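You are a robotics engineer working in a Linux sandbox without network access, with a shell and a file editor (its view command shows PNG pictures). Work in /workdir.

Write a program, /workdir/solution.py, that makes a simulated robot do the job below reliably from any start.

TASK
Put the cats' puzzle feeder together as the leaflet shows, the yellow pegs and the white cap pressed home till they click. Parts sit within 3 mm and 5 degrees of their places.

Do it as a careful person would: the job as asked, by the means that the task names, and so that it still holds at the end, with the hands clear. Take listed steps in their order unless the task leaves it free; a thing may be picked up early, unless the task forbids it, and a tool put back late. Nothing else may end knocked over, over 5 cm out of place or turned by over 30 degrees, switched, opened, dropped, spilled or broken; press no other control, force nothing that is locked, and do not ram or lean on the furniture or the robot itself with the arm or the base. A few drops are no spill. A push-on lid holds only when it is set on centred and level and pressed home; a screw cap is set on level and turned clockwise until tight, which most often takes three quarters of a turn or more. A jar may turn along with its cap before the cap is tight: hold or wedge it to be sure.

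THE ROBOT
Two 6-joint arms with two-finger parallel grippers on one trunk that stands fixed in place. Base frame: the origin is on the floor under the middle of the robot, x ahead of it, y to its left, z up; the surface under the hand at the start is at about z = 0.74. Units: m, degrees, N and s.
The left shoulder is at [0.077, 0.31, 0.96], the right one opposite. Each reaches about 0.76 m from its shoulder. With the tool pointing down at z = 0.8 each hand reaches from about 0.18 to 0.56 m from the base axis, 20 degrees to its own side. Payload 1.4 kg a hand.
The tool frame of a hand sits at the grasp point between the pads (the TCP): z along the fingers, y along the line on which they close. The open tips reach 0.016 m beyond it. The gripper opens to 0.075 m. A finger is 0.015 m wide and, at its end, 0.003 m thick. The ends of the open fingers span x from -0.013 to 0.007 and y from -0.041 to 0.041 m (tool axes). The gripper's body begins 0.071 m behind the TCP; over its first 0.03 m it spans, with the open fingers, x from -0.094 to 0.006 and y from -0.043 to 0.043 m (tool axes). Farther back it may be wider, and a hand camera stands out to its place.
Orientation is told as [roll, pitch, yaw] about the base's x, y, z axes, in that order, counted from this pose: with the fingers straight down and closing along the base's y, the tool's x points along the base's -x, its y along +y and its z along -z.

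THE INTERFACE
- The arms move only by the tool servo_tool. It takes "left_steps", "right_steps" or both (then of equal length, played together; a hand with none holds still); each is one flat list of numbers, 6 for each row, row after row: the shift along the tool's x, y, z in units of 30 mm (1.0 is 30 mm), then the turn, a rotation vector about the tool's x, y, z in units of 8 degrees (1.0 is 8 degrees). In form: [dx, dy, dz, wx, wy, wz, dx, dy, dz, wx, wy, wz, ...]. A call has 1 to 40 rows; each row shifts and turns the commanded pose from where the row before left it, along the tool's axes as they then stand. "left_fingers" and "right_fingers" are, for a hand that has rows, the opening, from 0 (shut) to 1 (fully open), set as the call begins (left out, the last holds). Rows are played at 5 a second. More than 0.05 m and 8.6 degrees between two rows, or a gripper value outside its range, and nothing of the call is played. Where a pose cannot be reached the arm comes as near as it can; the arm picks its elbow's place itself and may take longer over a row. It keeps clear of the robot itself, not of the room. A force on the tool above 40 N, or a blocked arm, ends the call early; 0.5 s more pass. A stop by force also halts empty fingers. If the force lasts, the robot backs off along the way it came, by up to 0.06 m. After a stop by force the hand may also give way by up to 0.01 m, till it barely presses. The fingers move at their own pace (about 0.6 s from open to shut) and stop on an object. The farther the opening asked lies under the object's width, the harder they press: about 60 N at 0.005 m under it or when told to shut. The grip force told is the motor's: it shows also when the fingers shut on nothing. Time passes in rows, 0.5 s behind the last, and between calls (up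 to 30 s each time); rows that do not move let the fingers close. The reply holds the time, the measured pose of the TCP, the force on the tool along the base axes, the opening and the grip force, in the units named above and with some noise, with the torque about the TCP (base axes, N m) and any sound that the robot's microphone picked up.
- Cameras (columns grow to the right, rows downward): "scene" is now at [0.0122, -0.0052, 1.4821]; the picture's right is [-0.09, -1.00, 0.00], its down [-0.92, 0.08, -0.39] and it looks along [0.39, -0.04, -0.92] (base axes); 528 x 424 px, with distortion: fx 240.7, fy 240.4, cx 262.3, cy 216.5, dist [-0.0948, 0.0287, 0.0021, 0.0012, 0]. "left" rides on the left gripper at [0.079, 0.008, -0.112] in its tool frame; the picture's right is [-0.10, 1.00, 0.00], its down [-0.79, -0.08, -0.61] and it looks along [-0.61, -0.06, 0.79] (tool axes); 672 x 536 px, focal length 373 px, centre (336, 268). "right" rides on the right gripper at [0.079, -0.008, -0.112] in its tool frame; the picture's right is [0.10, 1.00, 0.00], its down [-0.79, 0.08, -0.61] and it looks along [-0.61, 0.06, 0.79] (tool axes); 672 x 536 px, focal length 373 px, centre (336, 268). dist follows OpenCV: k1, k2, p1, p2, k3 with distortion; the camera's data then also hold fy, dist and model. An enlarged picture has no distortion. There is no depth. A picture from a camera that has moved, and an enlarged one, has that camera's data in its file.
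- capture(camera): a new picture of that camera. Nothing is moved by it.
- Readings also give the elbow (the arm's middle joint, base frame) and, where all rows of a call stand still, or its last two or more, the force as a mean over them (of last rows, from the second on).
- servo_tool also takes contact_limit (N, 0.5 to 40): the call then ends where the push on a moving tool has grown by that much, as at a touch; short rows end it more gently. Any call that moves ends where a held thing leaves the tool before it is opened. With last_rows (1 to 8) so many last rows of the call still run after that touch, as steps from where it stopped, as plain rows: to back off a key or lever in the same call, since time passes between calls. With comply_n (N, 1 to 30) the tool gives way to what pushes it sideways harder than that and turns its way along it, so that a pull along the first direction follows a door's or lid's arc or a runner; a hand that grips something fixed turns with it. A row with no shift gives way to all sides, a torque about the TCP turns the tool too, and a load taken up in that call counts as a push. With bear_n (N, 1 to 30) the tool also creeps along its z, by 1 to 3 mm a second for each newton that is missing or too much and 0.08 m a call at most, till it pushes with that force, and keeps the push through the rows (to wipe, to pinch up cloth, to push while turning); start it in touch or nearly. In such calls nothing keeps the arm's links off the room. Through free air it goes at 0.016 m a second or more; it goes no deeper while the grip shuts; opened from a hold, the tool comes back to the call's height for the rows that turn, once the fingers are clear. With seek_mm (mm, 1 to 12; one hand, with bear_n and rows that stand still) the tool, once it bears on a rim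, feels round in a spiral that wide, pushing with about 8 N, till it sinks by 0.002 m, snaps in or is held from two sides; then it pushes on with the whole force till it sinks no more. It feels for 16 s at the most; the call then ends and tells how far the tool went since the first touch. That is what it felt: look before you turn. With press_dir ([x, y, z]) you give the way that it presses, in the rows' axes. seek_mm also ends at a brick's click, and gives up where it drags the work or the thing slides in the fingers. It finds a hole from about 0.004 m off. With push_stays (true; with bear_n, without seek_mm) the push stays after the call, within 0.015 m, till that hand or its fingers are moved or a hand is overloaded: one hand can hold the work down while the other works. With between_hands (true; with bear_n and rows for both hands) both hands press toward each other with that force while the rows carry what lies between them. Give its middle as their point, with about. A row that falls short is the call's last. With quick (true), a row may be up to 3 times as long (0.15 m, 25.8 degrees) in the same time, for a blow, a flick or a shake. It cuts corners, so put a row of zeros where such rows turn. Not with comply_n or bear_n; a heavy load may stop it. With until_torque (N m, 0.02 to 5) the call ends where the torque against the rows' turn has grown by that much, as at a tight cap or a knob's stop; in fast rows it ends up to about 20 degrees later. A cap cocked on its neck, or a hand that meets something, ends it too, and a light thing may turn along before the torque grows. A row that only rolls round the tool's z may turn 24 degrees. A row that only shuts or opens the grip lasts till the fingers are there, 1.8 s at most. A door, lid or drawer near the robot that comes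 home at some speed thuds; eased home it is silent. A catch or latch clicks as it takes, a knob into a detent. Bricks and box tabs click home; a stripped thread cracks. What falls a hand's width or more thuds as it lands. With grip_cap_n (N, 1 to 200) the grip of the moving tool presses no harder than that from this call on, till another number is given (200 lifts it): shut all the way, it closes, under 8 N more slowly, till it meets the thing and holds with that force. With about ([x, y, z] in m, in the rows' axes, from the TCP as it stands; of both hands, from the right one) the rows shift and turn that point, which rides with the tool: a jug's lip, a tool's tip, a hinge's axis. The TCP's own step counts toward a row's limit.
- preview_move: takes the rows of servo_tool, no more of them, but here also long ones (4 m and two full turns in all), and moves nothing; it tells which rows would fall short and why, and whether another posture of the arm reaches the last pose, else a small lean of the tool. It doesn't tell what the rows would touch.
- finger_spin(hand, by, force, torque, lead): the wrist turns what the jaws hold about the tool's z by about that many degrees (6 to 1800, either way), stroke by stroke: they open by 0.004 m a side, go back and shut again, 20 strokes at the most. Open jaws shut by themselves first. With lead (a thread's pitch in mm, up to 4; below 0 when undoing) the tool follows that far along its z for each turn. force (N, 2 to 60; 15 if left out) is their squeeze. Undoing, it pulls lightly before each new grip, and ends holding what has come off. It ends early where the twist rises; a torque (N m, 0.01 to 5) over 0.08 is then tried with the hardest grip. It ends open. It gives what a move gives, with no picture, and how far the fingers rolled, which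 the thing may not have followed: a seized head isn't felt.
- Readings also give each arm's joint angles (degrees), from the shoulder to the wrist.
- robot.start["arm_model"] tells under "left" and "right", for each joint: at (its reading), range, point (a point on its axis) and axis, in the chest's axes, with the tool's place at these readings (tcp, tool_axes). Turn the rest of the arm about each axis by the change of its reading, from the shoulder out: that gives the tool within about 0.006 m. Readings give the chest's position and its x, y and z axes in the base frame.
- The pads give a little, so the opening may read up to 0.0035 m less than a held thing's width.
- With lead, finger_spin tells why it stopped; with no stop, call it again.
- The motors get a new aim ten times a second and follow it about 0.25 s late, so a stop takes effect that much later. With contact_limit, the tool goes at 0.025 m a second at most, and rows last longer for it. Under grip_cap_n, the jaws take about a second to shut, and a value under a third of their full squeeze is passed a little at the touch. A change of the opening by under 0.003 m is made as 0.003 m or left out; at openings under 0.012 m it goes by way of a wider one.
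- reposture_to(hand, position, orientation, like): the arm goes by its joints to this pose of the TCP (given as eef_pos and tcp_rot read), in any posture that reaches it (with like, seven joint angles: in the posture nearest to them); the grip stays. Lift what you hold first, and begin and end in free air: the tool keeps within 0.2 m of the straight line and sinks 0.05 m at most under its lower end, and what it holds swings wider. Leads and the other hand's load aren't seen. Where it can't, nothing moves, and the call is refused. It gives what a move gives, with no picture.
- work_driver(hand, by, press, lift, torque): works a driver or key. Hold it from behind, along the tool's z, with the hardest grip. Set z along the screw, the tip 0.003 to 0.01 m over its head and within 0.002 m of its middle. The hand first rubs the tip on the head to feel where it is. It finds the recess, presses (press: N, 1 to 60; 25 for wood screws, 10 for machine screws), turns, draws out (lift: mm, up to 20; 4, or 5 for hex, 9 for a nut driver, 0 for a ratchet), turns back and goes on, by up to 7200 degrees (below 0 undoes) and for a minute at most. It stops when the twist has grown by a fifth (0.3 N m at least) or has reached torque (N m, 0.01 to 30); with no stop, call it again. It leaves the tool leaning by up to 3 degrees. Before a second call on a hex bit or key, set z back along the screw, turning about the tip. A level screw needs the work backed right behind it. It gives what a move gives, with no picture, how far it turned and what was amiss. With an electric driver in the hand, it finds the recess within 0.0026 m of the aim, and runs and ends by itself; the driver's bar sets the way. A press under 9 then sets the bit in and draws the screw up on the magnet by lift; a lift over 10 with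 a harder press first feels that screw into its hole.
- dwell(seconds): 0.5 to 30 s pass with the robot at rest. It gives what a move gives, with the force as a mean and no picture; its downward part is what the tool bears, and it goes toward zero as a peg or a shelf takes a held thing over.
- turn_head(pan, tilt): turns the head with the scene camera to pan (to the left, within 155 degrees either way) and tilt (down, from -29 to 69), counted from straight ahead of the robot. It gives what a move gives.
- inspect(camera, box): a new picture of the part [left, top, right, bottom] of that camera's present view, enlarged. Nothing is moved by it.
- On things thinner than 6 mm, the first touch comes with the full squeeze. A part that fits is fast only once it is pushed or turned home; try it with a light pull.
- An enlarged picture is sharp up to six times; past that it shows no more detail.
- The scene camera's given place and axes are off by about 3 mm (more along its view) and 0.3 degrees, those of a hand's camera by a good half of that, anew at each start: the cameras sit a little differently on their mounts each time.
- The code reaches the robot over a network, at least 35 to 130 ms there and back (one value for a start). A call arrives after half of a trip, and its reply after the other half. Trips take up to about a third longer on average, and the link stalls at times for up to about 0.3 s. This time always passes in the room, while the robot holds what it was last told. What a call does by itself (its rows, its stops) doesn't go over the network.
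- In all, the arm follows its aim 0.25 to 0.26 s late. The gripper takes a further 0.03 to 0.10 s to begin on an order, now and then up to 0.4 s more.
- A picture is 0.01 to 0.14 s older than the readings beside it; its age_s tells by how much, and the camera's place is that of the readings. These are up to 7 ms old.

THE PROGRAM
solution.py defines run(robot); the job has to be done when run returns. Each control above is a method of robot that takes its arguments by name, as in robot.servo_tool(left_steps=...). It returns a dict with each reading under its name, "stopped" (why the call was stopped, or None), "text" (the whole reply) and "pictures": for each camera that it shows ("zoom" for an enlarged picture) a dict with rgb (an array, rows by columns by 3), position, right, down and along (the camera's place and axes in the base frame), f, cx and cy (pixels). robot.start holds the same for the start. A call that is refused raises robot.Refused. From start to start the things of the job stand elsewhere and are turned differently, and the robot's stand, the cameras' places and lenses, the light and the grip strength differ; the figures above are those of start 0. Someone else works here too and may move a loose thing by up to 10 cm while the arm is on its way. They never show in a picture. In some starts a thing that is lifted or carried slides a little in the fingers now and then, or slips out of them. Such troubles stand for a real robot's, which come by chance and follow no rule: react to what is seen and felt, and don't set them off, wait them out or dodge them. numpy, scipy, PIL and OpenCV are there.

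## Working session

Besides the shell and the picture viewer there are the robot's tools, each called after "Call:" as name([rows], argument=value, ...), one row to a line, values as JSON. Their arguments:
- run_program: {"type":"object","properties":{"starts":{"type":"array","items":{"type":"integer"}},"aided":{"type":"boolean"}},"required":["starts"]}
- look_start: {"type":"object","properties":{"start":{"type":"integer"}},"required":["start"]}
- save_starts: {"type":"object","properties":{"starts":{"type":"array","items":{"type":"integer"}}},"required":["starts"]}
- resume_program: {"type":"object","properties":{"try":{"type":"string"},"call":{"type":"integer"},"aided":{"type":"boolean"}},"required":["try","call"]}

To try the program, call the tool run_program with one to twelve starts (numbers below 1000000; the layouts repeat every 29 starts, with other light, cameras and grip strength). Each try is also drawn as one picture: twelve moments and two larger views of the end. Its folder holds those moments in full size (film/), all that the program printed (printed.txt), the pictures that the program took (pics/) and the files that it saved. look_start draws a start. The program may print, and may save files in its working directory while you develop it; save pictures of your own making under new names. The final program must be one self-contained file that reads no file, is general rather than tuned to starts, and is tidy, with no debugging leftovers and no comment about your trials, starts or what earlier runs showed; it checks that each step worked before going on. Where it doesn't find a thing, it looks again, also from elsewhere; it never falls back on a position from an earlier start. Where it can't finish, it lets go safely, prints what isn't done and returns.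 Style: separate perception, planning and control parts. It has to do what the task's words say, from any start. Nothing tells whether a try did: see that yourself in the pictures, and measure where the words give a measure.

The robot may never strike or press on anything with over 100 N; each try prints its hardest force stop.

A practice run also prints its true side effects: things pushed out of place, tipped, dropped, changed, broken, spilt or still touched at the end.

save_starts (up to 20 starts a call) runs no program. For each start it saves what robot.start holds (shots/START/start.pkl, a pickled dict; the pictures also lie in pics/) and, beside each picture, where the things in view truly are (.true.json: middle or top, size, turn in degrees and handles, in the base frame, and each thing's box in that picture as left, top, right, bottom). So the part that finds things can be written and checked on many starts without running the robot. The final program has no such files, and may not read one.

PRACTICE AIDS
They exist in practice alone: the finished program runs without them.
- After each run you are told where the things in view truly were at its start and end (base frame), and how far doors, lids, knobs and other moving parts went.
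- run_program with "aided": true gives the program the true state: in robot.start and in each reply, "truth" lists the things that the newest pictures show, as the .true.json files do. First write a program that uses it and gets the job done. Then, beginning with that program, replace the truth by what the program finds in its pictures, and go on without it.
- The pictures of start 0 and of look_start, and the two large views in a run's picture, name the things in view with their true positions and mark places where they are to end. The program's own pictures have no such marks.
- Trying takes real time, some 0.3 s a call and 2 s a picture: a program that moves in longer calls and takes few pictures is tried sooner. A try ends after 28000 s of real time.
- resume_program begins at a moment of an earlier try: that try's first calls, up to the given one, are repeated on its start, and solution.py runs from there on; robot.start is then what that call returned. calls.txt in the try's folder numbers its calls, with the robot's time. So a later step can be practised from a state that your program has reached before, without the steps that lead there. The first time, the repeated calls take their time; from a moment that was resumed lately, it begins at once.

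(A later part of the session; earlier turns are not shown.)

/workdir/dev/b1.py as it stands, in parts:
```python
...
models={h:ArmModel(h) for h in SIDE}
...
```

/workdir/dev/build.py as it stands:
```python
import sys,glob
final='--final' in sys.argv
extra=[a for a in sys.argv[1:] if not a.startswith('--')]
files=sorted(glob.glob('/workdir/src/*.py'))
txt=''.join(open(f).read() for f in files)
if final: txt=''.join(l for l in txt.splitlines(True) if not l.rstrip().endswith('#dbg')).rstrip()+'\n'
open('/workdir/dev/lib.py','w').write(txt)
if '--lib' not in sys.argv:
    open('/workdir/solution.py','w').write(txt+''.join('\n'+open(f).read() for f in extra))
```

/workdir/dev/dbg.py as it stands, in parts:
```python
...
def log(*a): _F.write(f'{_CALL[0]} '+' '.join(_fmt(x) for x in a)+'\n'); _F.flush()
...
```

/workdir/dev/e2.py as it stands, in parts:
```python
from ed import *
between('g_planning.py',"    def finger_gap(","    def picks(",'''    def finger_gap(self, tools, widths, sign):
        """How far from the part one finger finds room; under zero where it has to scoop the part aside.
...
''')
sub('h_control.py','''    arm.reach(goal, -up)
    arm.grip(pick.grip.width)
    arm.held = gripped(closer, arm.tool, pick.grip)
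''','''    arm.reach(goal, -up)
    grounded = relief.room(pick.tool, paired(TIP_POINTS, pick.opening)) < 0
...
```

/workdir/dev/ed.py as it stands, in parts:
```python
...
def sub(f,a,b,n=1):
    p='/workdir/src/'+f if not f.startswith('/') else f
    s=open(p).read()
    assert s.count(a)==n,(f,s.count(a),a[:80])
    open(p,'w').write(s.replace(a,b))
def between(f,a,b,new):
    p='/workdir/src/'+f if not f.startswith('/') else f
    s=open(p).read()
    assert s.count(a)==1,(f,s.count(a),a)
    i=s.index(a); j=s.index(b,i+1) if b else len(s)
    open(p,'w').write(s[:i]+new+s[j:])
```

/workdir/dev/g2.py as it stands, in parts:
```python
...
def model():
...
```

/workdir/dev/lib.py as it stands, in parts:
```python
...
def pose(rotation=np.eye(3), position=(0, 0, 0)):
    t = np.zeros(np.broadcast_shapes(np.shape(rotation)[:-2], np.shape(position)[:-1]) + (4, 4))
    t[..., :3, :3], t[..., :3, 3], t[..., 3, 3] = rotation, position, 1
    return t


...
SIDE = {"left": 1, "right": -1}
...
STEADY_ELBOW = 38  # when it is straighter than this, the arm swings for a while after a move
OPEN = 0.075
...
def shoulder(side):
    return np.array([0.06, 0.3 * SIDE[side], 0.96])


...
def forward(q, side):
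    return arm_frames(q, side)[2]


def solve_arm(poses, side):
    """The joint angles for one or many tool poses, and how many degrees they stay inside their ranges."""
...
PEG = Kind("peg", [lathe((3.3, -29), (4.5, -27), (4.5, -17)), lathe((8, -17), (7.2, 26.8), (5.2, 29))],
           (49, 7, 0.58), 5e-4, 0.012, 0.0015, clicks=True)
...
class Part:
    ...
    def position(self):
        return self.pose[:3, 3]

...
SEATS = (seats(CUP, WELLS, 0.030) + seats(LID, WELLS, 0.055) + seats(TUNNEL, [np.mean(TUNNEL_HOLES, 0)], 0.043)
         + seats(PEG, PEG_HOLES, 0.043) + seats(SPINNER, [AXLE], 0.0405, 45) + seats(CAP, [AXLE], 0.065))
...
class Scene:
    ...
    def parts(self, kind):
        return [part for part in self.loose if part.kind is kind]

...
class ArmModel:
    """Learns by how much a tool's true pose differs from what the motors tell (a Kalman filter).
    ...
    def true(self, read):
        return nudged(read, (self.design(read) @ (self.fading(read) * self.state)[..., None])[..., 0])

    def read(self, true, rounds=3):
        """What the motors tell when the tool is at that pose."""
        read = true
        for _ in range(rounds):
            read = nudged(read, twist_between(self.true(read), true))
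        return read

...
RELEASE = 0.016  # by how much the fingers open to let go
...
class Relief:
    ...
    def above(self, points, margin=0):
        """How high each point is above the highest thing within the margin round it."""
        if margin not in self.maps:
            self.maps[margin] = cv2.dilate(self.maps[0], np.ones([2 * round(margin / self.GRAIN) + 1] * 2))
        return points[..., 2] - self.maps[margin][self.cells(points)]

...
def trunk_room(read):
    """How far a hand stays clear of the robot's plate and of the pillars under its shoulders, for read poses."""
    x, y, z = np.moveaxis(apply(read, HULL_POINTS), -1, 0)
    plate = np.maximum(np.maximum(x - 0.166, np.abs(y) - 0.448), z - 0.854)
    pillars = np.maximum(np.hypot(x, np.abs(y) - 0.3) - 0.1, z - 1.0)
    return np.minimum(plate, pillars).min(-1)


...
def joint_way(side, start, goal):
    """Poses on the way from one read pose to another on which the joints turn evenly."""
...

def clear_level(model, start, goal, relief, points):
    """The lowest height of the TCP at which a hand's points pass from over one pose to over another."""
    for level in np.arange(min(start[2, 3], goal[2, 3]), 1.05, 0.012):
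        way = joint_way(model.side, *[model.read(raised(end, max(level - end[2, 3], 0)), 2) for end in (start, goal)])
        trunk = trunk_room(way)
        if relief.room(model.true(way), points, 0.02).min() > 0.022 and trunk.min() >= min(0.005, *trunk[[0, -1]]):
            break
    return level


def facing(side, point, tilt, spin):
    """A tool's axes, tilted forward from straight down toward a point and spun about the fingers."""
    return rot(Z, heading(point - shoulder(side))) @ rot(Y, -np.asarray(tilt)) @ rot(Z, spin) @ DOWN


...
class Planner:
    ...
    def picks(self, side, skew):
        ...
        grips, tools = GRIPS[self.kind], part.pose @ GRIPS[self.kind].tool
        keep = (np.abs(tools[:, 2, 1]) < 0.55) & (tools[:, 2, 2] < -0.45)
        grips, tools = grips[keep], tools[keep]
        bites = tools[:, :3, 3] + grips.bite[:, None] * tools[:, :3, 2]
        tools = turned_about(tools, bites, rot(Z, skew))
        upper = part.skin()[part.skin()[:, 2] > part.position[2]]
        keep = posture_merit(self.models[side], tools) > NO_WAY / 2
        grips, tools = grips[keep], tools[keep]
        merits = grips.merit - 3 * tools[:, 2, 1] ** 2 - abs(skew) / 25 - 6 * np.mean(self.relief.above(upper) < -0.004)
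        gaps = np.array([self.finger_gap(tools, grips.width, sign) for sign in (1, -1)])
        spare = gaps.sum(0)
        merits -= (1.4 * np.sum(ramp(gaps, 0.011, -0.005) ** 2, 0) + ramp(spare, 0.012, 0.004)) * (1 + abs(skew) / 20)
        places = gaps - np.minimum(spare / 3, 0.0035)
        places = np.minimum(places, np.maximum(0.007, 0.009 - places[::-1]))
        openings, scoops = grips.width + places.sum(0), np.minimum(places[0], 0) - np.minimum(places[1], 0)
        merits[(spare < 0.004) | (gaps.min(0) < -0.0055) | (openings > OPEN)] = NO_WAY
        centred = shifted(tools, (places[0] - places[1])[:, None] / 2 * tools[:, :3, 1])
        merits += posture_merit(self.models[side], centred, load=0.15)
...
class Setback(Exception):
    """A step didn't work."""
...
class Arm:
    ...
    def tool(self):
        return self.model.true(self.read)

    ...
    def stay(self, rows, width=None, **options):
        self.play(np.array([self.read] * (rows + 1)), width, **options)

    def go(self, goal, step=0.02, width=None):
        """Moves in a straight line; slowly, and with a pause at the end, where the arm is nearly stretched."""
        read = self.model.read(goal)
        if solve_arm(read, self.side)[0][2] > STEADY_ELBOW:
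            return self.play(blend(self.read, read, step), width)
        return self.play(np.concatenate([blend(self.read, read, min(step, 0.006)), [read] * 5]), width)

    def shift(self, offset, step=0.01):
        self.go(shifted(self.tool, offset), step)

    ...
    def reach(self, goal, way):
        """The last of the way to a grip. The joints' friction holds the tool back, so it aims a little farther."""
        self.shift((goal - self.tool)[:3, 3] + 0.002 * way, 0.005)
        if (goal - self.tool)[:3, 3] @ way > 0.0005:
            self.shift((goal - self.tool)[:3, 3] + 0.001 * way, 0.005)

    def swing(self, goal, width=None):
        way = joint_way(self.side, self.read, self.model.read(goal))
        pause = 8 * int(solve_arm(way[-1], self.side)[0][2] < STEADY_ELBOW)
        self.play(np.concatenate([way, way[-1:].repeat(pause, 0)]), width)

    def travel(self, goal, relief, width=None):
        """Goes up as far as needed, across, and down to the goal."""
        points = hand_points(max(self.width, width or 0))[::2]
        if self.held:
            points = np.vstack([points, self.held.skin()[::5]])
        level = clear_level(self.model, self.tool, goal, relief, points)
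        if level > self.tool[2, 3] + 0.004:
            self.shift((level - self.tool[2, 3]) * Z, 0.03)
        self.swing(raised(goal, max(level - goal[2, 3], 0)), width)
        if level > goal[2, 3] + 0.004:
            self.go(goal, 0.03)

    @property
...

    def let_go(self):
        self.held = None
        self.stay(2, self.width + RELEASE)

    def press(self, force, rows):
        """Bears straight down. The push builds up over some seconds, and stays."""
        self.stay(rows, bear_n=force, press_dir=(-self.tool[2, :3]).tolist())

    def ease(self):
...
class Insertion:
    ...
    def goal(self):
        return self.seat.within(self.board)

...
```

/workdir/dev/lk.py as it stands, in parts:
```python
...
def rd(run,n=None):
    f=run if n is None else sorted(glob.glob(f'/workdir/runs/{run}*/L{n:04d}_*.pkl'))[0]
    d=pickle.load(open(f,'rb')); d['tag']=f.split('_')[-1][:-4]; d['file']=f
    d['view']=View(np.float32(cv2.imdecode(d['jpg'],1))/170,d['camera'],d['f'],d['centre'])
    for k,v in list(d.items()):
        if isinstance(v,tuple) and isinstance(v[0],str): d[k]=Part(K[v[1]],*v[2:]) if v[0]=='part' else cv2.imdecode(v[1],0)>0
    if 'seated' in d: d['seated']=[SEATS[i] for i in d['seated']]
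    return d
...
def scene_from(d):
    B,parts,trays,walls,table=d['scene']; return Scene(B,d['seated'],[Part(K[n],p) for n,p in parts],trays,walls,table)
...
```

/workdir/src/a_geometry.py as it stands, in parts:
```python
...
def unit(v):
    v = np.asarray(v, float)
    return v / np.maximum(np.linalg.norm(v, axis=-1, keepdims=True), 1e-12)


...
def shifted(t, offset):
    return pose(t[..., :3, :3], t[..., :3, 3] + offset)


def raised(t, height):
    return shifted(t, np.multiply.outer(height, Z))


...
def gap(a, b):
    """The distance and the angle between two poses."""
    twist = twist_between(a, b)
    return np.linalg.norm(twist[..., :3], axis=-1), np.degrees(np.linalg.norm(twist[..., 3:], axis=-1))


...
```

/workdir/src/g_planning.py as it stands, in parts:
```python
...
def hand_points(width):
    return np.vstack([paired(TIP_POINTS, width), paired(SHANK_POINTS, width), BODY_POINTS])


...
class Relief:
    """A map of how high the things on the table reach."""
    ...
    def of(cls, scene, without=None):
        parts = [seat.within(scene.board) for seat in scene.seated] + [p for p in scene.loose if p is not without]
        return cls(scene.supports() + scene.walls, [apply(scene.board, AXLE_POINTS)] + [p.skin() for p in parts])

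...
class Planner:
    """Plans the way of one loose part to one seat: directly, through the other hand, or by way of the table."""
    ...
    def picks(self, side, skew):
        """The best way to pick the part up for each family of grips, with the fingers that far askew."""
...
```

View /workdir/v/m.png

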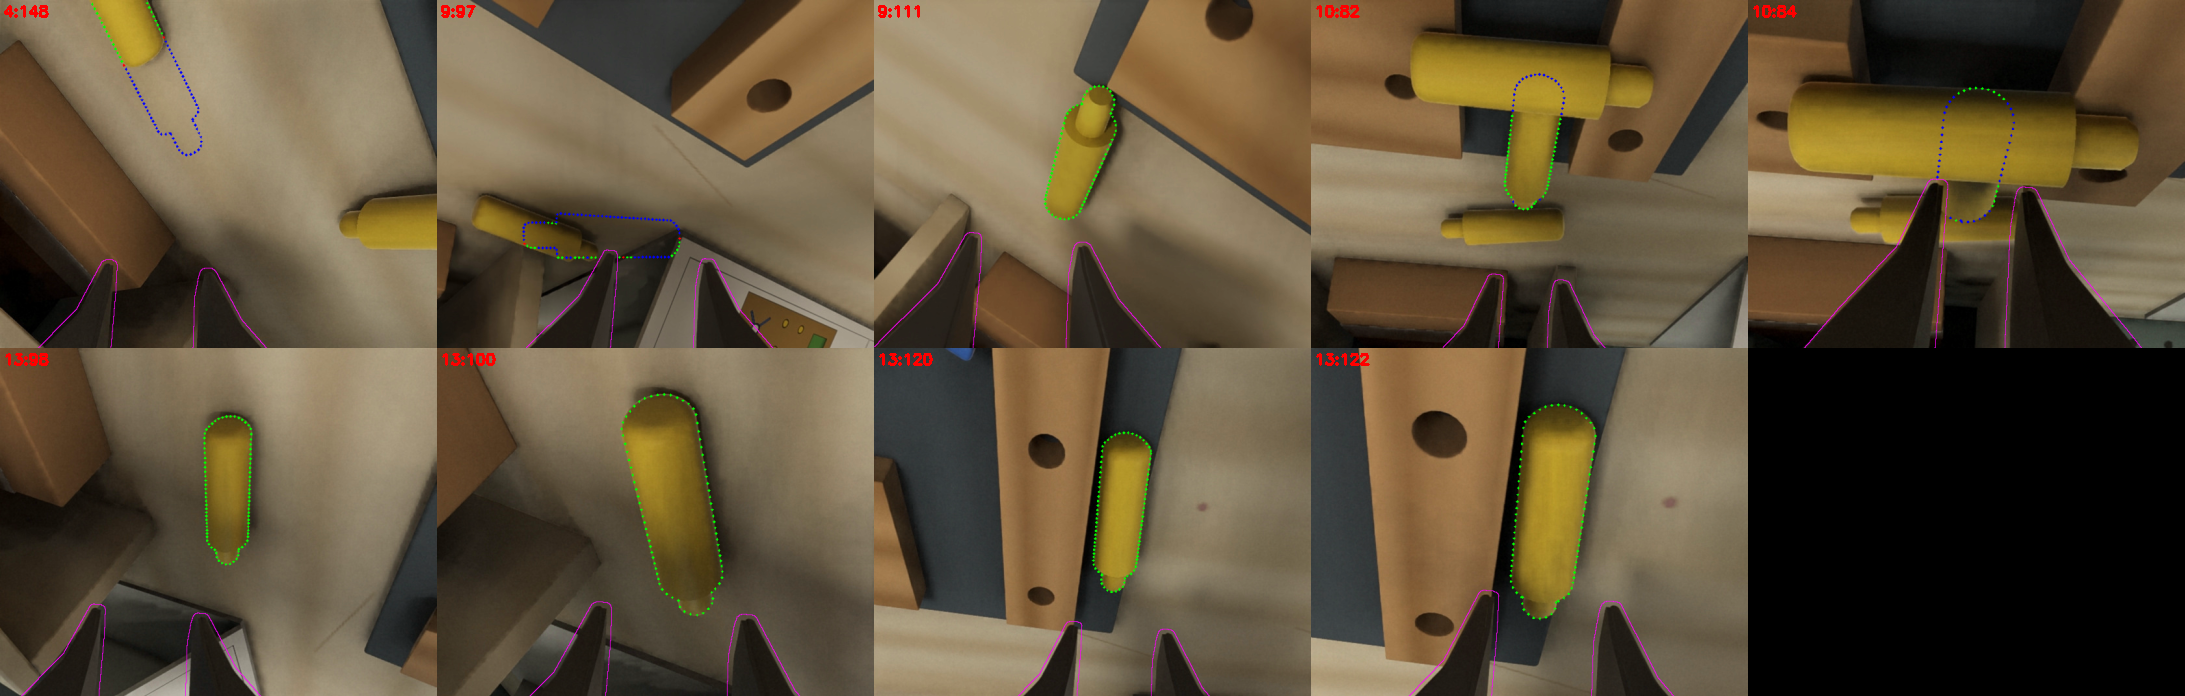

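```bash
cd /workdir/dev && cat > e3.py <<'E'
from ed import *
G,H='g_planning','h_control'
between(G,'def clear_level(','def facing(','''def elbow_angle(side, read):
    return solve_arm(read, side)[0][..., 2]


def stations(side, ends, level, back):
    """Poses over the ends of a way: at a level at least and, where they are far out, drawn back by some way."""
    out = (ends[:, :3, 3] - shoulder(side)) * (1, 1, 0)
    drawn = np.clip(np.linalg.norm(out, axis=1, keepdims=True) - 0.48, 0, back)
    return shifted(ends, np.maximum(level - ends[:, 2, 3:], 0) * Z - drawn * unit(out))


def clear_stations(model, ends, relief, points):
    """The nearest stations between which a hand's points pass clear of everything; else the farthest in reach."""
    bent = np.minimum(elbow_angle(model.side, model.read(ends, 2)) - 0.5, STEADY_ELBOW)
    room = np.minimum(relief.room(ends, points, 0.006) - 0.002, 0.008)
    found = ends
    for level, back in sorted(itertools.product(np.arange(ends[:, 2, 3].min(), 1.05, 0.012), (0, 0.03, 0.06, 0.1)), key=sum):
        poses = stations(model.side, ends, level, back)
        reads, legs = model.read(poses, 2), np.linspace(ends, poses, 7)
        if np.all(elbow_angle(model.side, reads) > bent) and np.all(relief.room(legs, points, 0.006) > room):
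            found, way = poses, joint_way(model.side, *reads)
            trunk = trunk_room(way)
            if relief.room(model.true(way), points, 0.02).min() > 0.022 and trunk.min() >= min(0.005, *trunk[[0, -1]]):
                break
    return found


''')
sub(H,'''        level = clear_level(self.model, self.tool, goal, relief, points)
        if level > self.tool[2, 3] + 0.004:
            self.shift((level - self.tool[2, 3]) * Z, 0.03)
        self.swing(raised(goal, max(level - goal[2, 3], 0)), width)
        if level > goal[2, 3] + 0.004:
            self.go(goal, 0.03)
''','''        first, last = clear_stations(self.model, np.array([self.tool, goal]), relief, points)
        if gap(self.tool, first)[0] > 0.004:
            self.go(first, 0.03)
        self.swing(last, width)
        if gap(last, goal)[0] > 0.004:
            self.go(goal, 0.03)
''')
sub(H,"if solve_arm(read, self.side)[0][2] > STEADY_ELBOW:","if elbow_angle(self.side, read) > STEADY_ELBOW:")
sub(H,"int(solve_arm(way[-1], self.side)[0][2] < STEADY_ELBOW)","int(elbow_angle(self.side, way[-1]) < STEADY_ELBOW)")
sub(H,'''    def let_go(self):
        self.held = None
        self.stay(2, self.width + RELEASE)
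''','''    def let_go(self):
        """Opens the fingers a little; in a gap less far, so that they don't jam in it."""
        self.held, wanted = None, min(self.width + RELEASE, OPEN)
        self.stay(2, wanted)
        if self.width < wanted - 0.0015:
            log('  HEMMED', wanted * 1000, self.width * 1000)  #dbg
            self.stay(2, self.width - 0.005)
''')
sub(H,'''    arm.reach(goal, -up)
    grounded''','''    arm.reach(goal, -up)
    if (arm.tool - goal)[:3, 3] @ up > 0.007:
        raise Setback(f"the fingers have landed on something beside the {part.kind.name}")
    grounded''')
sub(G,'''        merits = grips.merit - 3 * tools[:, 2, 1] ** 2 - abs(skew) / 25 - 6 * np.mean(self.relief.above(upper) < -0.004)
''','''        roll, buried = np.abs(tools[:, 2, 1]), np.mean(self.relief.above(upper) < -0.004)
        merits = grips.merit - 3 * roll ** 2 - abs(skew) / 40 * (1 + 4 * roll + 2 * (grips.width > 0.05)) - 6 * buried
''')
E
cat ed.py; python3 e3.py; cd ..; python3 dev/build.py dev/dbg.py; cat dev/b1.py; grep -n "def shifted" -A8 src/a_geometry.py; grep -n "def apply" -A6 src/a_geometry.py;  grep -n "def unit" -A4 src/a_geometry.py
```

```text
import sys
def sub(f,a,b,n=1):
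    p='/workdir/src/'+f if not f.startswith('/') else f
    s=open(p).read()
    assert s.count(a)==n,(f,s.count(a),a[:80])
    open(p,'w').write(s.replace(a,b))
def between(f,a,b,new):
    p='/workdir/src/'+f if not f.startswith('/') else f
    s=open(p).read()
    assert s.count(a)==1,(f,s.count(a),a)
    i=s.index(a); j=s.index(b,i+1) if b else len(s)
    open(p,'w').write(s[:i]+new+s[j:])
# far-peg coverage on synthetic placements
from lk import *
from p1 import desc
import re
models={h:ArmModel(h) for h in SIDE}
rng=np.random.default_rng(int(sys.argv[1]) if len(sys.argv)>1 else 0)
base=[]
for r,n in (('020_start13',578),('020_start9',507)): base.append(scene_from(rd(r,n)))
s10=scene_from(rd('020_start10',378)); s10.seated=list(SEATS[:9]); s10.loose=[p for p in s10.loose if p.kind in(SPINNER,CAP)]; base.append(s10)
res=[]
for i in range(int(sys.argv[2]) if len(sys.argv)>2 else 45):
    sc=base[i%3]; sc=replace(sc,loose=[p for p in sc.loose if p.kind is not PEG]); rel=Relief.of(sc)
    rack=[t for t in sc.trays if t[:,2].max()>.755 and np.ptp(t[:,0])>.15][0]; far=np.array([rack[:,0].max(),rack[:,1].mean(),0])
    while 1:
        p=far+(rng.uniform(-.03,.06),rng.uniform(-.12,.07),TABLE+.008); part=Part(PEG,pose(rot(Z,rng.uniform(0,360))@rot(Y,91),p))
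        if rel.above(part.skin()).min()>-.0008 and reach_to('right',p)<.69: break
    sc.loose.append(part); seat=next_seat(sc); t=time.time()
    pl,pick=choose_pick([Planner(sc,part,seat,models)],[])
    rr=reach_to('right',p); ang=abs(wrap(heading(part.pose[:3,2])-heading(p-shoulder('right')),180))
    gapmm=next((m for m in range(2,40,2) if rel.above(part.skin(),m/1000).min()<-.002),40)
    txt=f"r{rr:.2f} ang{ang:.0f} gap{gapmm} "
    if pick:
        sk=angle_between(pick.tool[:3,1],(pick.part.pose@pick.grip.tool)[:3,1])
        txt+=f"{pick.merit:.1f} {desc('right',pick.tool)} el{solve_arm(pick.tool,'right')[0][2]:.0f} roll{np.degrees(np.arcsin(abs(pick.tool[2,1]))):.0f} skew{sk:.0f} z{pick.grip.family.split(',')[2]} w{pick.grip.width*1000:.0f}+{(pick.opening-pick.grip.width)*1000:.0f} scoop{pick.scoop*1000:.0f}"
    else: txt+='NO PICK'
    res.append((rr,txt+f' {time.time()-t:.1f}s',pick.merit))
for r in sorted(res): print(r[1])
print('no pick',sum(r[2]<-500 for r in res),'of',len(res),'median',np.median([r[2] for r in res]).round(2))
87:def shifted(t, offset):
88-    return pose(t[..., :3, :3], t[..., :3, 3] + offset)
89-
90-
91-def raised(t, height):
92-    return shifted(t, np.multiply.outer(height, Z))
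93-
94-
95-def turned_about(t, point, rotation):
81:def apply(t, points):
82-    """Points as moved by a pose; a stack of poses gives a stack of results."""
83-    points = np.asarray(points, float)
84-    return points @ np.swapaxes(t[..., :3, :3], -1, -2) + (t[..., :3, 3] if points.ndim == 1 else t[..., None, :3, 3])
85-
86-
87-def shifted(t, offset):
27:def unit(v):
28-    v = np.asarray(v, float)
29-    return v / np.maximum(np.linalg.norm(v, axis=-1, keepdims=True), 1e-12)
30-
31-Traceback (most recent call last):
  File "/workdir/dev/e3.py", line 3, in <module>
    between(G,'def clear_level(','def facing(','''def elbow_angle(side, read):
    ~~~~~~~^^^^^^^^^^^^^^^^^^^^^^^^^^^^^^^^^^^^^^^^^^^^^^^^^^^^^^^^^^^^^^^^^^^
        return solve_arm(read, side)[0][..., 2]
        ^^^^^^^^^^^^^^^^^^^^^^^^^^^^^^^^^^^^^^^
    ...<24 lines>...
    
    
    ''')
    ^^^^
  File "/workdir/dev/ed.py", line 9, in between
    s=open(p).read()
      ~~~~^^^
FileNotFoundError: [Errno 2] No such file or directory: '/workdir/src/g_planning'
```

```bash
cd /workdir/dev && sed -i "s/^G,H=.*/G,H='g_planning.py','h_control.py'/" e3.py && python3 e3.py && cd .. && python3 dev/build.py dev/dbg.py && cd dev && cat > q1.py <<'E'
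from lk import *
from p1 import desc
np.set_printoptions(precision=1,suppress=True,linewidth=200)
sc=scene_from(rd('025_start12',95)); models={h:ArmModel(h) for h in SIDE}
part=max(sc.parts(PEG),key=lambda p:p.position[0]); pl=Planner(sc,part,SEATS[7],models)
ps=sorted(pl.picks('right',0),key=lambda p:-p.merit)
m=models['right']; park=m.true(forward(np.array([-70, 0, 95, 75, 0, 0]),'right'))
meet=pose(facing('right',np.array([.3,0,.86]),20,0),(.3,-.07,.86))
for p in ps[:3]:
  for other in (park,meet):
    goal=raised(p.tool,.045); pts=hand_points(p.opening)[::2]; R=Relief.of(sc); t=time.time()
    a,b=clear_stations(m,np.array([other,goal]),R,pts)
    print((a-other)[:3,3]*1000,(b-goal)[:3,3]*1000,elbow_angle('right',b),round(time.time()-t,2))
E
python3 q1.py; python3 b1.py 0 36
```

```text
[0. 0. 0.] [-30.    0.5   0. ] 63.36728697851762 0.04
[0. 0. 0.] [-30.    0.5   0. ] 63.36728697851762 0.03
[0. 0. 0.] [0. 0. 0.] 52.92971924570712 0.01
[0. 0. 0.] [0. 0. 0.] 52.92971924570712 0.01
[0. 0. 0.] [-30.    0.4   0. ] 63.93781335672931 0.04
[0. 0. 0.] [-30.    0.4   0. ] 63.93781335672931 0.03
r0.58 ang53 gap8 -0.2 r tilt34 spin-54 lean-28 m12 el45 roll0 skew0 z -9 w16+14 scoop0 0.3s
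r0.61 ang12 gap20 -0.1 r tilt31 spin-12 lean-7 m17 el56 roll0 skew0 z 17 w15+14 scoop0 1.5s
r0.61 ang35 gap6 -0.3 r tilt39 spin-33 lean-24 m17 el56 roll0 skew0 z -9 w16+10 scoop0 0.2s
r0.61 ang22 gap8 -0.3 r tilt39 spin20 lean16 m21 el63 roll0 skew0 z -9 w16+14 scoop0 0.2s
r0.61 ang75 gap4 -1.7 r tilt30 spin70 lean-10 m13 el49 roll30 skew0 z -9 w16+9 scoop0 0.4s
r0.62 ang72 gap8 -1.5 r tilt41 spin-77 lean-35 m7 el35 roll15 skew0 z -9 w16+9 scoop0 0.4s
r0.62 ang46 gap6 -0.6 r tilt34 spin-46 lean-12 m13 el47 roll15 skew0 z -9 w16+14 scoop0 1.4s
r0.62 ang83 gap2 -2.2 r tilt31 spin-97 lean-13 m19 el59 roll30 skew0 z -9 w16+9 scoop0 0.4s
r0.63 ang72 gap16 -1.4 r tilt31 spin-68 lean7 m11 el44 roll30 skew0 z -9 w16+14 scoop0 0.4s
r0.63 ang63 gap16 -0.9 r tilt41 spin-67 lean-31 m11 el44 roll15 skew0 z -9 w16+14 scoop0 0.2s
r0.63 ang10 gap4 -0.4 r tilt34 spin-9 lean-6 m11 el43 roll0 skew0 z -9 w16+14 scoop0 0.2s
r0.63 ang90 gap20 -1.6 r tilt30 spin88 lean3 m17 el55 roll30 skew0 z -9 w16+14 scoop0 0.7s
r0.63 ang46 gap16 -0.8 r tilt49 spin42 lean38 m11 el43 roll0 skew0 z -9 w16+14 scoop0 0.2s
r0.63 ang60 gap16 -0.8 r tilt43 spin-61 lean-30 m10 el42 roll15 skew0 z -9 w16+14 scoop0 1.1s
r0.63 ang25 gap10 -0.2 r tilt39 spin-23 lean-18 m12 el46 roll0 skew0 z -9 w16+14 scoop0 0.2s
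r0.64 ang26 gap6 -0.7 r tilt39 spin28 lean3 m12 el46 roll15 skew0 z -9 w16+14 scoop0 2.2s
r0.64 ang19 gap10 -0.5 r tilt39 spin17 lean13 m14 el50 roll0 skew0 z -9 w16+9 scoop0 0.2s
r0.64 ang61 gap16 -1.6 r tilt41 spin64 lean30 m8 el37 roll15 skew0 z -9 w16+14 scoop0 0.4s
r0.64 ang81 gap32 -1.3 r tilt31 spin-81 lean-3 m13 el47 roll30 skew0 z -9 w16+14 scoop0 0.4s
r0.64 ang55 gap14 -0.9 r tilt43 spin55 lean27 m9 el40 roll15 skew0 z -9 w16+14 scoop0 1.1s
r0.64 ang83 gap36 -1.3 r tilt31 spin-83 lean-5 m13 el47 roll30 skew0 z -9 w16+14 scoop0 0.4s
r0.64 ang70 gap28 -1.7 r tilt30 spin109 lean14 m9 el45 roll30 skew0 z -9 w16+14 scoop0 0.5s
r0.64 ang78 gap4 -1.3 r tilt31 spin-78 lean-2 m12 el45 roll30 skew0 z -9 w16+14 scoop0 0.4s
r0.65 ang8 gap10 -1.7 r tilt39 spin-7 lean-6 m18 el59 roll0 skew0 z -25 w9+14 scoop0 0.3s
r0.65 ang84 gap24 -1.6 r tilt31 spin-84 lean-5 m11 el43 roll30 skew0 z -9 w16+14 scoop0 0.4s
r0.65 ang14 gap16 -0.8 r tilt39 spin-17 lean6 m10 el42 roll15 skew0 z 6 w16+14 scoop0 0.4s
r0.65 ang74 gap32 -1.6 r tilt31 spin74 lean-0 m8 el38 roll30 skew0 z -9 w16+14 scoop0 0.4s
r0.65 ang79 gap8 -1.6 r tilt30 spin-100 lean-10 m11 el43 roll30 skew0 z -9 w16+10 scoop0 0.5s
r0.67 ang54 gap4 -2.5 r tilt41 spin39 lean13 m7 el35 roll15 skew17 z -9 w16+14 scoop0 0.4s
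r0.67 ang49 gap6 -2.4 r tilt41 spin34 lean10 m7 el36 roll15 skew17 z -9 w16+14 scoop0 0.3s
r0.67 ang81 gap22 -3.4 r tilt32 spin112 lean2 m6 el37 roll30 skew16 z -9 w16+14 scoop0 0.6s
r0.67 ang59 gap6 -3.7 r tilt43 spin-27 lean-4 m5 el31 roll15 skew34 z -3 w16+14 scoop0 0.5s
r0.68 ang70 gap10 NO PICK 0.2s
r0.68 ang65 gap16 NO PICK 0.2s
r0.68 ang8 gap8 -1.3 r tilt49 spin-8 lean-9 m12 el45 roll0 skew18 z -9 w16+14 scoop0 0.4s
r0.69 ang51 gap14 NO PICK 0.2s
no pick 3 of 36 median -1.38
```

Call:
run_program(starts=[0,5,6,7,9,10,11,12,13], aided=true)

```text
start 0: the program ran to its end; ended at 801 s after 673 calls; force stops 0; side effects: none; picture: runs/026_start0/film.png
truly, at the start (base frame, m): puzzle board middle [0.49, -0.049, 0.773], turned -135.0 degrees; treat cup middle [0.461, 0.209, 0.764], turned -170.0 degrees; cup lid middle [0.286, 0.275, 0.754], turned -71.0 degrees; treat cup middle [0.443, 0.411, 0.758], turned 97.0 degrees; cup lid middle [0.53, 0.317, 0.76], turned -90.0 degrees; treat cup middle [0.561, 0.416, 0.758], turned 158.0 degrees; cup lid middle [0.55, 0.248, 0.76], turned -10.0 degrees; paw tunnel middle [0.61, -0.42, 0.777], turned -90.0 degrees; paddle spinner middle [0.48, -0.457, 0.76], turned -135.0 degrees; puzzle peg middle [0.348, -0.347, 0.747], turned -165.0 degrees; puzzle peg middle [0.662, -0.327, 0.752], turned -74.0 degrees; puzzle peg middle [0.555, -0.393, 0.754], turned 95.0 degrees; puzzle peg middle [0.66, -0.359, 0.753], turned 56.0 degrees; axle cap middle [0.363, -0.426, 0.749], turned -146.0 degrees; cup board middle [0.53, 0.275, 0.743], turned -90.0 degrees; spinner board middle [0.53, -0.385, 0.75], turned -90.0 degrees
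truly, at the end (base frame, m): puzzle board middle [0.356, -0.021, 0.773], turned -176.0 degrees; treat cup middle [0.271, -0.083, 0.77], turned 147.0 degrees; cup lid middle [0.271, -0.082, 0.795], turned -74.0 degrees; treat cup middle [0.36, -0.077, 0.77], turned 26.0 degrees; cup lid middle [0.361, -0.077, 0.795], turned -147.0 degrees; treat cup middle [0.449, -0.069, 0.77], turned 72.0 degrees; cup lid middle [0.449, -0.07, 0.795], turned -39.0 degrees; paw tunnel middle [0.452, 0.033, 0.784], turned 4.0 degrees; paddle spinner middle [0.255, 0.018, 0.78], turned -41.0 degrees; puzzle peg middle [0.383, 0.003, 0.783], turned -113.0 degrees; puzzle peg middle [0.327, 0.051, 0.783], turned -137.0 degrees; puzzle peg middle [0.38, 0.054, 0.784], turned -22.0 degrees; puzzle peg middle [0.331, -0.001, 0.783], turned -170.0 degrees; axle cap middle [0.255, 0.018, 0.805], turned -47.0 degrees
The feeder is put together.

start 5: the program ran to its end; ended at 1019 s after 823 calls; force stops 0; side effects: none; picture: runs/026_start5/film.png
truly, at the start (base frame, m): puzzle board middle [0.536, 0.019, 0.773], turned -99.0 degrees; treat cup middle [0.32, 0.299, 0.758], turned 16.0 degrees; cup lid middle [0.329, 0.385, 0.754], turned -2.0 degrees; treat cup middle [0.525, 0.517, 0.758], turned 157.0 degrees; treat cup middle [0.613, 0.335, 0.764], turned -90.0 degrees; cup lid middle [0.624, 0.508, 0.754], turned -123.0 degrees; paw tunnel middle [0.648, -0.384, 0.767], turned -174.0 degrees; paddle spinner middle [0.515, -0.32, 0.76], turned -45.0 degrees; puzzle peg middle [0.382, -0.211, 0.749], turned -87.0 degrees; puzzle peg middle [0.585, -0.209, 0.753], turned -86.0 degrees; puzzle peg middle [0.526, -0.16, 0.748], turned -75.0 degrees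; puzzle peg middle [0.394, -0.354, 0.751], turned -128.0 degrees; axle cap middle [0.292, -0.307, 0.749], turned -160.0 degrees; cup board middle [0.53, 0.375, 0.743], turned -90.0 degrees; spinner board middle [0.53, -0.285, 0.75], turned -90.0 degrees
truly, at the end (base frame, m): puzzle board middle [0.354, -0.016, 0.773], turned -178.0 degrees; treat cup middle [0.357, -0.071, 0.77], turned -40.0 degrees; cup lid middle [0.447, -0.067, 0.795], turned -47.0 degrees; treat cup middle [0.267, -0.075, 0.77], turned 54.0 degrees; cup lid middle [0.358, -0.071, 0.795], turned 96.0 degrees; treat cup middle [0.447, -0.067, 0.77], turned -102.0 degrees; cup lid middle [0.268, -0.076, 0.795], turned 80.0 degrees; paw tunnel middle [0.451, 0.036, 0.784], turned -178.0 degrees; paddle spinner middle [0.254, 0.026, 0.78], turned 48.0 degrees; puzzle peg middle [0.381, 0.007, 0.783], turned 4.0 degrees; puzzle peg middle [0.327, 0.057, 0.783], turned 137.0 degrees; puzzle peg middle [0.329, 0.005, 0.783], turned 152.0 degrees; puzzle peg middle [0.379, 0.059, 0.783], turned -23.0 degrees; axle cap middle [0.254, 0.026, 0.805], turned -20.0 degrees
Setback: the fingers have landed on something beside the peg
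Setback: the fingers have landed on something beside the peg
Setback: the fingers have landed on something beside the peg
The feeder is put together.

start 6: the program ran to its end; ended at 753 s after 645 calls; force stops 0; side effects: none; picture: runs/026_start6/film.png
truly, at the start (base frame, m): puzzle board middle [0.517, 0.111, 0.773], turned 165.0 degrees; treat cup middle [0.276, 0.286, 0.758], turned -146.0 degrees; cup lid middle [0.33, 0.476, 0.754], turned 58.0 degrees; treat cup middle [0.48, 0.357, 0.764], turned 67.0 degrees; cup lid middle [0.485, 0.45, 0.76], turned 138.0 degrees; treat cup middle [0.551, 0.338, 0.764], turned -98.0 degrees; cup lid middle [0.565, 0.462, 0.76], turned -84.0 degrees; paw tunnel middle [0.61, -0.32, 0.777], turned -90.0 degrees; paddle spinner middle [0.526, -0.34, 0.76], turned -171.0 degrees; puzzle peg middle [0.422, -0.197, 0.753], turned 37.0 degrees; puzzle peg middle [0.516, -0.206, 0.753], turned -86.0 degrees; puzzle peg middle [0.527, -0.27, 0.753], turned -126.0 degrees; puzzle peg middle [0.641, -0.404, 0.747], turned -81.0 degrees; axle cap middle [0.435, -0.32, 0.755], turned 0.0 degrees; cup board middle [0.474, 0.389, 0.743], turned -98.0 degrees; spinner board middle [0.53, -0.285, 0.75], turned -90.0 degrees
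truly, at the end (base frame, m): puzzle board middle [0.341, 0.009, 0.773], turned 110.0 degrees; treat cup middle [0.258, 0.074, 0.77], turned -128.0 degrees; cup lid middle [0.322, -0.094, 0.795], turned -28.0 degrees; treat cup middle [0.29, -0.009, 0.77], turned 3.0 degrees; cup lid middle [0.289, -0.009, 0.795], turned 64.0 degrees; treat cup middle [0.322, -0.095, 0.77], turned -151.0 degrees; cup lid middle [0.257, 0.075, 0.795], turned 105.0 degrees; paw tunnel middle [0.421, -0.068, 0.784], turned -70.0 degrees; paddle spinner middle [0.35, 0.116, 0.78], turned -114.0 degrees; puzzle peg middle [0.42, 0.008, 0.783], turned -43.0 degrees; puzzle peg middle [0.354, 0.039, 0.783], turned -27.0 degrees; puzzle peg middle [0.402, 0.057, 0.783], turned -15.0 degrees; puzzle peg middle [0.372, -0.01, 0.783], turned 16.0 degrees; axle cap middle [0.35, 0.117, 0.805], turned 11.0 degrees; cup board middle [0.474, 0.389, 0.743], turned -98.0 degrees
The feeder is put together.

start 7: the program ran to its end; ended at 837 s after 783 calls; force stops 0; side effects: none; picture: runs/026_start7/film.png
truly, at the start (base frame, m): puzzle board middle [0.445, -0.057, 0.773], turned 98.0 degrees; treat cup middle [0.464, 0.19, 0.763], turned 66.0 degrees; cup lid middle [0.311, 0.385, 0.754], turned -152.0 degrees; treat cup middle [0.468, 0.3, 0.764], turned 86.0 degrees; cup lid middle [0.585, 0.401, 0.754], turned -103.0 degrees; treat cup middle [0.617, 0.249, 0.764], turned 159.0 degrees; cup lid middle [0.506, 0.424, 0.754], turned 106.0 degrees; paw tunnel middle [0.62, -0.424, 0.777], turned -86.0 degrees; paddle spinner middle [0.526, -0.431, 0.76], turned -41.0 degrees; puzzle peg middle [0.34, -0.381, 0.747], turned 137.0 degrees; puzzle peg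 middle [0.505, -0.345, 0.777], turned 4.0 degrees; puzzle peg middle [0.658, -0.487, 0.747], turned -88.0 degrees; puzzle peg middle [0.641, -0.364, 0.753], turned 98.0 degrees; axle cap middle [0.394, -0.407, 0.749], turned -132.0 degrees; spinner board middle [0.538, -0.395, 0.75], turned -86.0 degrees; cup board middle [0.53, 0.275, 0.743], turned -90.0 degrees
truly, at the end (base frame, m): puzzle board middle [0.364, -0.007, 0.773], turned 124.0 degrees; treat cup middle [0.269, 0.036, 0.77], turned 37.0 degrees; cup lid middle [0.319, -0.037, 0.795], turned 110.0 degrees; treat cup middle [0.368, -0.113, 0.77], turned 29.0 degrees; cup lid middle [0.269, 0.037, 0.795], turned 171.0 degrees; treat cup middle [0.319, -0.038, 0.77], turned 48.0 degrees; cup lid middle [0.367, -0.113, 0.795], turned 56.0 degrees; paw tunnel middle [0.459, -0.063, 0.784], turned -56.0 degrees; paddle spinner middle [0.347, 0.1, 0.78], turned -11.0 degrees; puzzle peg middle [0.398, -0.018, 0.783], turned -42.0 degrees; puzzle peg middle [0.441, 0.011, 0.783], turned 68.0 degrees; puzzle peg middle [0.412, 0.054, 0.783], turned -80.0 degrees; puzzle peg middle [0.369, 0.025, 0.783], turned -150.0 degrees; axle cap middle [0.347, 0.1, 0.805], turned -62.0 degrees
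The feeder is put together.

start 9: the program ran to its end; ended at 891 s after 830 calls; force stops 0; side effects: none; picture: runs/026_start9/film.png
truly, at the start (base frame, m): puzzle board middle [0.435, -0.048, 0.773], turned 99.0 degrees; treat cup middle [0.432, 0.226, 0.764], turned -87.0 degrees; cup lid middle [0.441, 0.391, 0.754], turned -82.0 degrees; treat cup middle [0.529, 0.409, 0.758], turned -98.0 degrees; cup lid middle [0.507, 0.254, 0.76], turned -135.0 degrees; treat cup middle [0.598, 0.234, 0.764], turned -87.0 degrees; cup lid middle [0.594, 0.316, 0.76], turned -87.0 degrees; paw tunnel middle [0.702, -0.389, 0.768], turned 99.0 degrees; paddle spinner middle [0.521, -0.468, 0.76], turned 169.0 degrees; puzzle peg middle [0.39, -0.334, 0.747], turned 179.0 degrees; puzzle peg middle [0.678, -0.454, 0.749], turned -83.0 degrees; puzzle peg middle [0.554, -0.39, 0.753], turned -36.0 degrees; puzzle peg middle [0.664, -0.326, 0.752], turned 61.0 degrees; axle cap middle [0.435, -0.42, 0.755], turned 0.0 degrees; spinner board middle [0.53, -0.385, 0.75], turned -90.0 degrees; cup board middle [0.513, 0.27, 0.743], turned -87.0 degrees
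truly, at the end (base frame, m): puzzle board middle [0.367, -0.019, 0.773], turned 122.0 degrees; treat cup middle [0.274, 0.028, 0.77], turned -146.0 degrees; cup lid middle [0.274, 0.028, 0.795], turned -152.0 degrees; treat cup middle [0.321, -0.048, 0.77], turned -172.0 degrees; cup lid middle [0.369, -0.124, 0.795], turned -148.0 degrees; treat cup middle [0.369, -0.125, 0.77], turned -96.0 degrees; cup lid middle [0.321, -0.048, 0.795], turned -138.0 degrees; paw tunnel middle [0.461, -0.079, 0.784], turned 122.0 degrees; paddle spinner middle [0.355, 0.088, 0.78], turned -88.0 degrees; puzzle peg middle [0.401, -0.031, 0.783], turned 165.0 degrees; puzzle peg middle [0.418, 0.04, 0.783], turned -11.0 degrees; puzzle peg middle [0.445, -0.004, 0.784], turned -11.0 degrees; puzzle peg middle [0.374, 0.013, 0.783], turned 49.0 degrees; axle cap middle [0.355, 0.089, 0.805], turned 23.0 degrees
Setback: the cap hasn't clicked
The feeder is put together.

start 10: the program ran to its end; ended at 1175 s after 1132 calls; force stops 0; side effects: none; picture: runs/026_start10/film.png
truly, at the start (base frame, m): puzzle board middle [0.481, -0.133, 0.773], turned 161.0 degrees; treat cup middle [0.474, 0.162, 0.764], turned -100.0 degrees; cup lid middle [0.35, 0.215, 0.754], turned -43.0 degrees; treat cup middle [0.58, 0.185, 0.764], turned -90.0 degrees; cup lid middle [0.539, 0.358, 0.754], turned -31.0 degrees; treat cup middle [0.663, 0.185, 0.764], turned -90.0 degrees; cup lid middle [0.574, 0.265, 0.76], turned -7.0 degrees; paw tunnel middle [0.705, -0.561, 0.768], turned -153.0 degrees; paddle spinner middle [0.565, -0.47, 0.76], turned -45.0 degrees; puzzle peg middle [0.416, -0.387, 0.747], turned -154.0 degrees; puzzle peg middle [0.691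, -0.41, 0.753], turned 94.0 degrees; puzzle peg middle [0.644, -0.414, 0.765], turned -179.0 degrees; puzzle peg middle [0.722, -0.365, 0.747], turned 6.0 degrees; axle cap middle [0.417, -0.477, 0.749], turned -139.0 degrees; spinner board middle [0.58, -0.435, 0.75], turned -90.0 degrees; cup board middle [0.58, 0.225, 0.743], turned -90.0 degrees
truly, at the end (base frame, m): puzzle board middle [0.337, -0.022, 0.773], turned 100.0 degrees; treat cup middle [0.298, -0.12, 0.77], turned -133.0 degrees; cup lid middle [0.283, -0.03, 0.795], turned -77.0 degrees; treat cup middle [0.283, -0.031, 0.77], turned -124.0 degrees; cup lid middle [0.299, -0.119, 0.795], turned -95.0 degrees; treat cup middle [0.266, 0.058, 0.77], turned 150.0 degrees; cup lid middle [0.265, 0.058, 0.795], turned -62.0 degrees; paw tunnel middle [0.401, -0.113, 0.784], turned -80.0 degrees; paddle spinner middle [0.565, -0.47, 0.76], turned -45.0 degrees; puzzle peg middle [0.414, -0.037, 0.783], turned -6.0 degrees; puzzle peg middle [0.406, 0.014, 0.783], turned -58.0 degrees; puzzle peg middle [0.364, -0.046, 0.783], turned 42.0 degrees; puzzle peg middle [0.782, -0.355, 0.748], turned 14.0 degrees; axle cap middle [0.417, -0.477, 0.749], turned -139.0 degrees
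Setback: the right fingers shut to 0.0000 m instead of 0.0150 m
Setback: no peg is to be seen
Setback: no peg is to be seen
Setback: no peg is to be seen
Setback: no peg is to be seen
Setback: no peg is to be seen
Setback: no peg is to be seen
Setback: no peg is to be seen
Setback: no peg is to be seen
Not seated: 1 x peg, 1 x spinner, 1 x cap

start 11: the program ran to its end; ended at 1136 s after 1125 calls; force stops 0; side effects: none; picture: runs/026_start11/film.png
truly, at the start (base frame, m): puzzle board middle [0.599, -0.142, 0.773], turned -70.0 degrees; treat cup middle [0.468, 0.132, 0.762], turned -161.0 degrees; cup lid middle [0.466, 0.255, 0.76], turned -124.0 degrees; treat cup middle [0.58, 0.185, 0.764], turned -90.0 degrees; cup lid middle [0.58, 0.267, 0.76], turned -90.0 degrees; treat cup middle [0.663, 0.185, 0.764], turned -90.0 degrees; cup lid middle [0.676, 0.318, 0.758], turned -47.0 degrees; paw tunnel middle [0.697, -0.53, 0.767], turned -146.0 degrees; paddle spinner middle [0.565, -0.47, 0.76], turned -45.0 degrees; puzzle peg middle [0.41, -0.389, 0.747], turned 166.0 degrees; puzzle peg middle [0.466, -0.531, 0.752], turned -158.0 degrees; puzzle peg middle [0.577, -0.357, 0.753], turned -96.0 degrees; puzzle peg middle [0.528, -0.322, 0.748], turned 110.0 degrees; axle cap middle [0.485, -0.47, 0.755], turned 0.0 degrees; spinner board middle [0.58, -0.435, 0.75], turned -90.0 degrees; cup board middle [0.58, 0.225, 0.743], turned -90.0 degrees
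truly, at the end (base frame, m): puzzle board middle [0.35, -0.037, 0.773], turned -96.0 degrees; treat cup middle [0.394, -0.133, 0.77], turned 173.0 degrees; cup lid middle [0.393, -0.132, 0.795], turned 170.0 degrees; treat cup middle [0.405, -0.043, 0.77], turned -128.0 degrees; cup lid middle [0.404, -0.042, 0.795], turned -125.0 degrees; treat cup middle [0.414, 0.047, 0.77], turned 172.0 degrees; cup lid middle [0.413, 0.047, 0.795], turned -145.0 degrees; paw tunnel middle [0.313, 0.069, 0.784], turned -96.0 degrees; paddle spinner middle [0.564, -0.475, 0.76], turned -45.0 degrees; puzzle peg middle [0.274, -0.053, 0.783], turned -80.0 degrees; puzzle peg middle [0.326, -0.058, 0.783], turned -39.0 degrees; puzzle peg middle [0.332, -0.007, 0.783], turned -144.0 degrees; axle cap middle [0.484, -0.475, 0.755], turned 0.0 degrees
Setback: no peg is to be seen
Setback: no peg is to be seen
Setback: no peg is to be seen
Setback: no peg is to be seen
Setback: no peg is to be seen
Setback: no peg is to be seen
Setback: no peg is to be seen
Setback: no peg can be reached
Setback: no peg is to be seen
Not seated: 1 x peg, 1 x spinner, 1 x cap

start 12: the program ran to its end; ended at 399 s after 348 calls; force stops 4, the hardest at 40 N; side effects: pf tunnel is still touched; picture: runs/026_start12/film.png
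truly, at the start (base frame, m): puzzle board middle [0.437, -0.086, 0.773], turned -172.0 degrees; treat cup middle [0.46, 0.262, 0.764], turned 177.0 degrees; cup lid middle [0.334, 0.253, 0.754], turned -114.0 degrees; treat cup middle [0.576, 0.229, 0.764], turned -80.0 degrees; cup lid middle [0.483, 0.407, 0.754], turned -159.0 degrees; treat cup middle [0.605, 0.415, 0.758], turned 55.0 degrees; cup lid middle [0.56, 0.318, 0.76], turned 105.0 degrees; paddle spinner middle [0.454, -0.469, 0.76], turned 108.0 degrees; puzzle peg middle [0.436, -0.374, 0.753], turned -150.0 degrees; puzzle peg middle [0.563, -0.258, 0.747], turned 72.0 degrees; puzzle peg middle [0.685, -0.332, 0.747], turned -13.0 degrees; puzzle peg middle [0.54, -0.518, 0.748], turned 58.0 degrees; axle cap middle [0.345, -0.423, 0.749], turned 86.0 degrees; spinner board middle [0.531, -0.385, 0.75], turned -93.0 degrees; cup board middle [0.53, 0.275, 0.743], turned -90.0 degrees
truly, at the end (base frame, m): puzzle board middle [0.352, -0.037, 0.773], turned 170.0 degrees; treat cup middle [0.432, -0.106, 0.77], turned 134.0 degrees; cup lid middle [0.255, -0.076, 0.795], turned -155.0 degrees; treat cup middle [0.342, -0.09, 0.77], turned -126.0 degrees; cup lid middle [0.432, -0.106, 0.795], turned 137.0 degrees; treat cup middle [0.254, -0.076, 0.77], turned -54.0 degrees; cup lid middle [0.343, -0.091, 0.795], turned 47.0 degrees; paw tunnel middle [0.469, 0.0, 0.795], turned -10.0 degrees; paddle spinner middle [0.454, -0.469, 0.76], turned 108.0 degrees; puzzle peg middle [0.436, -0.374, 0.753], turned -150.0 degrees; puzzle peg middle [0.563, -0.258, 0.747], turned 72.0 degrees; puzzle peg middle [0.685, -0.332, 0.747], turned -13.0 degrees; puzzle peg middle [0.54, -0.518, 0.748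], turned 58.0 degrees; axle cap middle [0.345, -0.423, 0.749], turned 86.0 degrees; cup board middle [0.53, 0.275, 0.743], turned -90.0 degrees; puzzle leaflet middle [0.802, -0.038, 0.873], turned -86.0 degrees
Setback: the right arm was stopped: stopped in row 12 (right hand): the held thing left the tool; the commanded pose is now the measured one
Setback: the right arm was stopped: stopped in row 3 (right hand): the force on the tool passed its limit at 40 N (the readings are from after the stop); the commanded pose is now the measured one
Stopped: the tunnel can't be set down
Not seated: 1 x tunnel, 4 x peg, 1 x spinner, 1 x cap

start 13: the program ran to its end; ended at 789 s after 738 calls; force stops 0; side effects: none; picture: runs/026_start13/film.png
truly, at the start (base frame, m): puzzle board middle [0.434, 0.07, 0.773], turned -19.0 degrees; treat cup middle [0.39, 0.264, 0.758], turned -81.0 degrees; cup lid middle [0.273, 0.347, 0.754], turned 131.0 degrees; treat cup middle [0.541, 0.355, 0.764], turned 27.0 degrees; cup lid middle [0.541, 0.451, 0.76], turned -120.0 degrees; treat cup middle [0.613, 0.335, 0.764], turned -90.0 degrees; cup lid middle [0.613, 0.417, 0.76], turned -90.0 degrees; paw tunnel middle [0.617, -0.395, 0.767], turned 163.0 degrees; paddle spinner middle [0.522, -0.286, 0.76], turned -114.0 degrees; puzzle peg middle [0.442, -0.287, 0.753], turned 38.0 degrees; puzzle peg middle [0.671, -0.263, 0.747], turned 2.0 degrees; puzzle peg middle [0.586, -0.208, 0.753], turned -89.0 degrees; puzzle peg middle [0.448, -0.357, 0.753], turned -64.0 degrees; axle cap middle [0.435, -0.32, 0.755], turned 0.0 degrees; cup board middle [0.53, 0.375, 0.743], turned -90.0 degrees; spinner board middle [0.53, -0.285, 0.75], turned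 -90.0 degrees
truly, at the end (base frame, m): puzzle board middle [0.414, 0.066, 0.773], turned -28.0 degrees; treat cup middle [0.518, 0.074, 0.77], turned -108.0 degrees; cup lid middle [0.439, 0.114, 0.795], turned 29.0 degrees; treat cup middle [0.44, 0.114, 0.77], turned -13.0 degrees; cup lid middle [0.517, 0.074, 0.795], turned -176.0 degrees; treat cup middle [0.36, 0.157, 0.77], turned -98.0 degrees; cup lid middle [0.359, 0.156, 0.795], turned -150.0 degrees; paw tunnel middle [0.303, 0.07, 0.784], turned -29.0 degrees; paddle spinner middle [0.479, -0.02, 0.78], turned -72.0 degrees; puzzle peg middle [0.425, 0.035, 0.783], turned -42.0 degrees; puzzle peg middle [0.379, 0.059, 0.783], turned -156.0 degrees; puzzle peg middle [0.354, 0.014, 0.783], turned -169.0 degrees; puzzle peg middle [0.401, -0.011, 0.783], turned -31.0 degrees; axle cap middle [0.479, -0.02, 0.805], turned 80.0 degrees
The feeder is put together.
```

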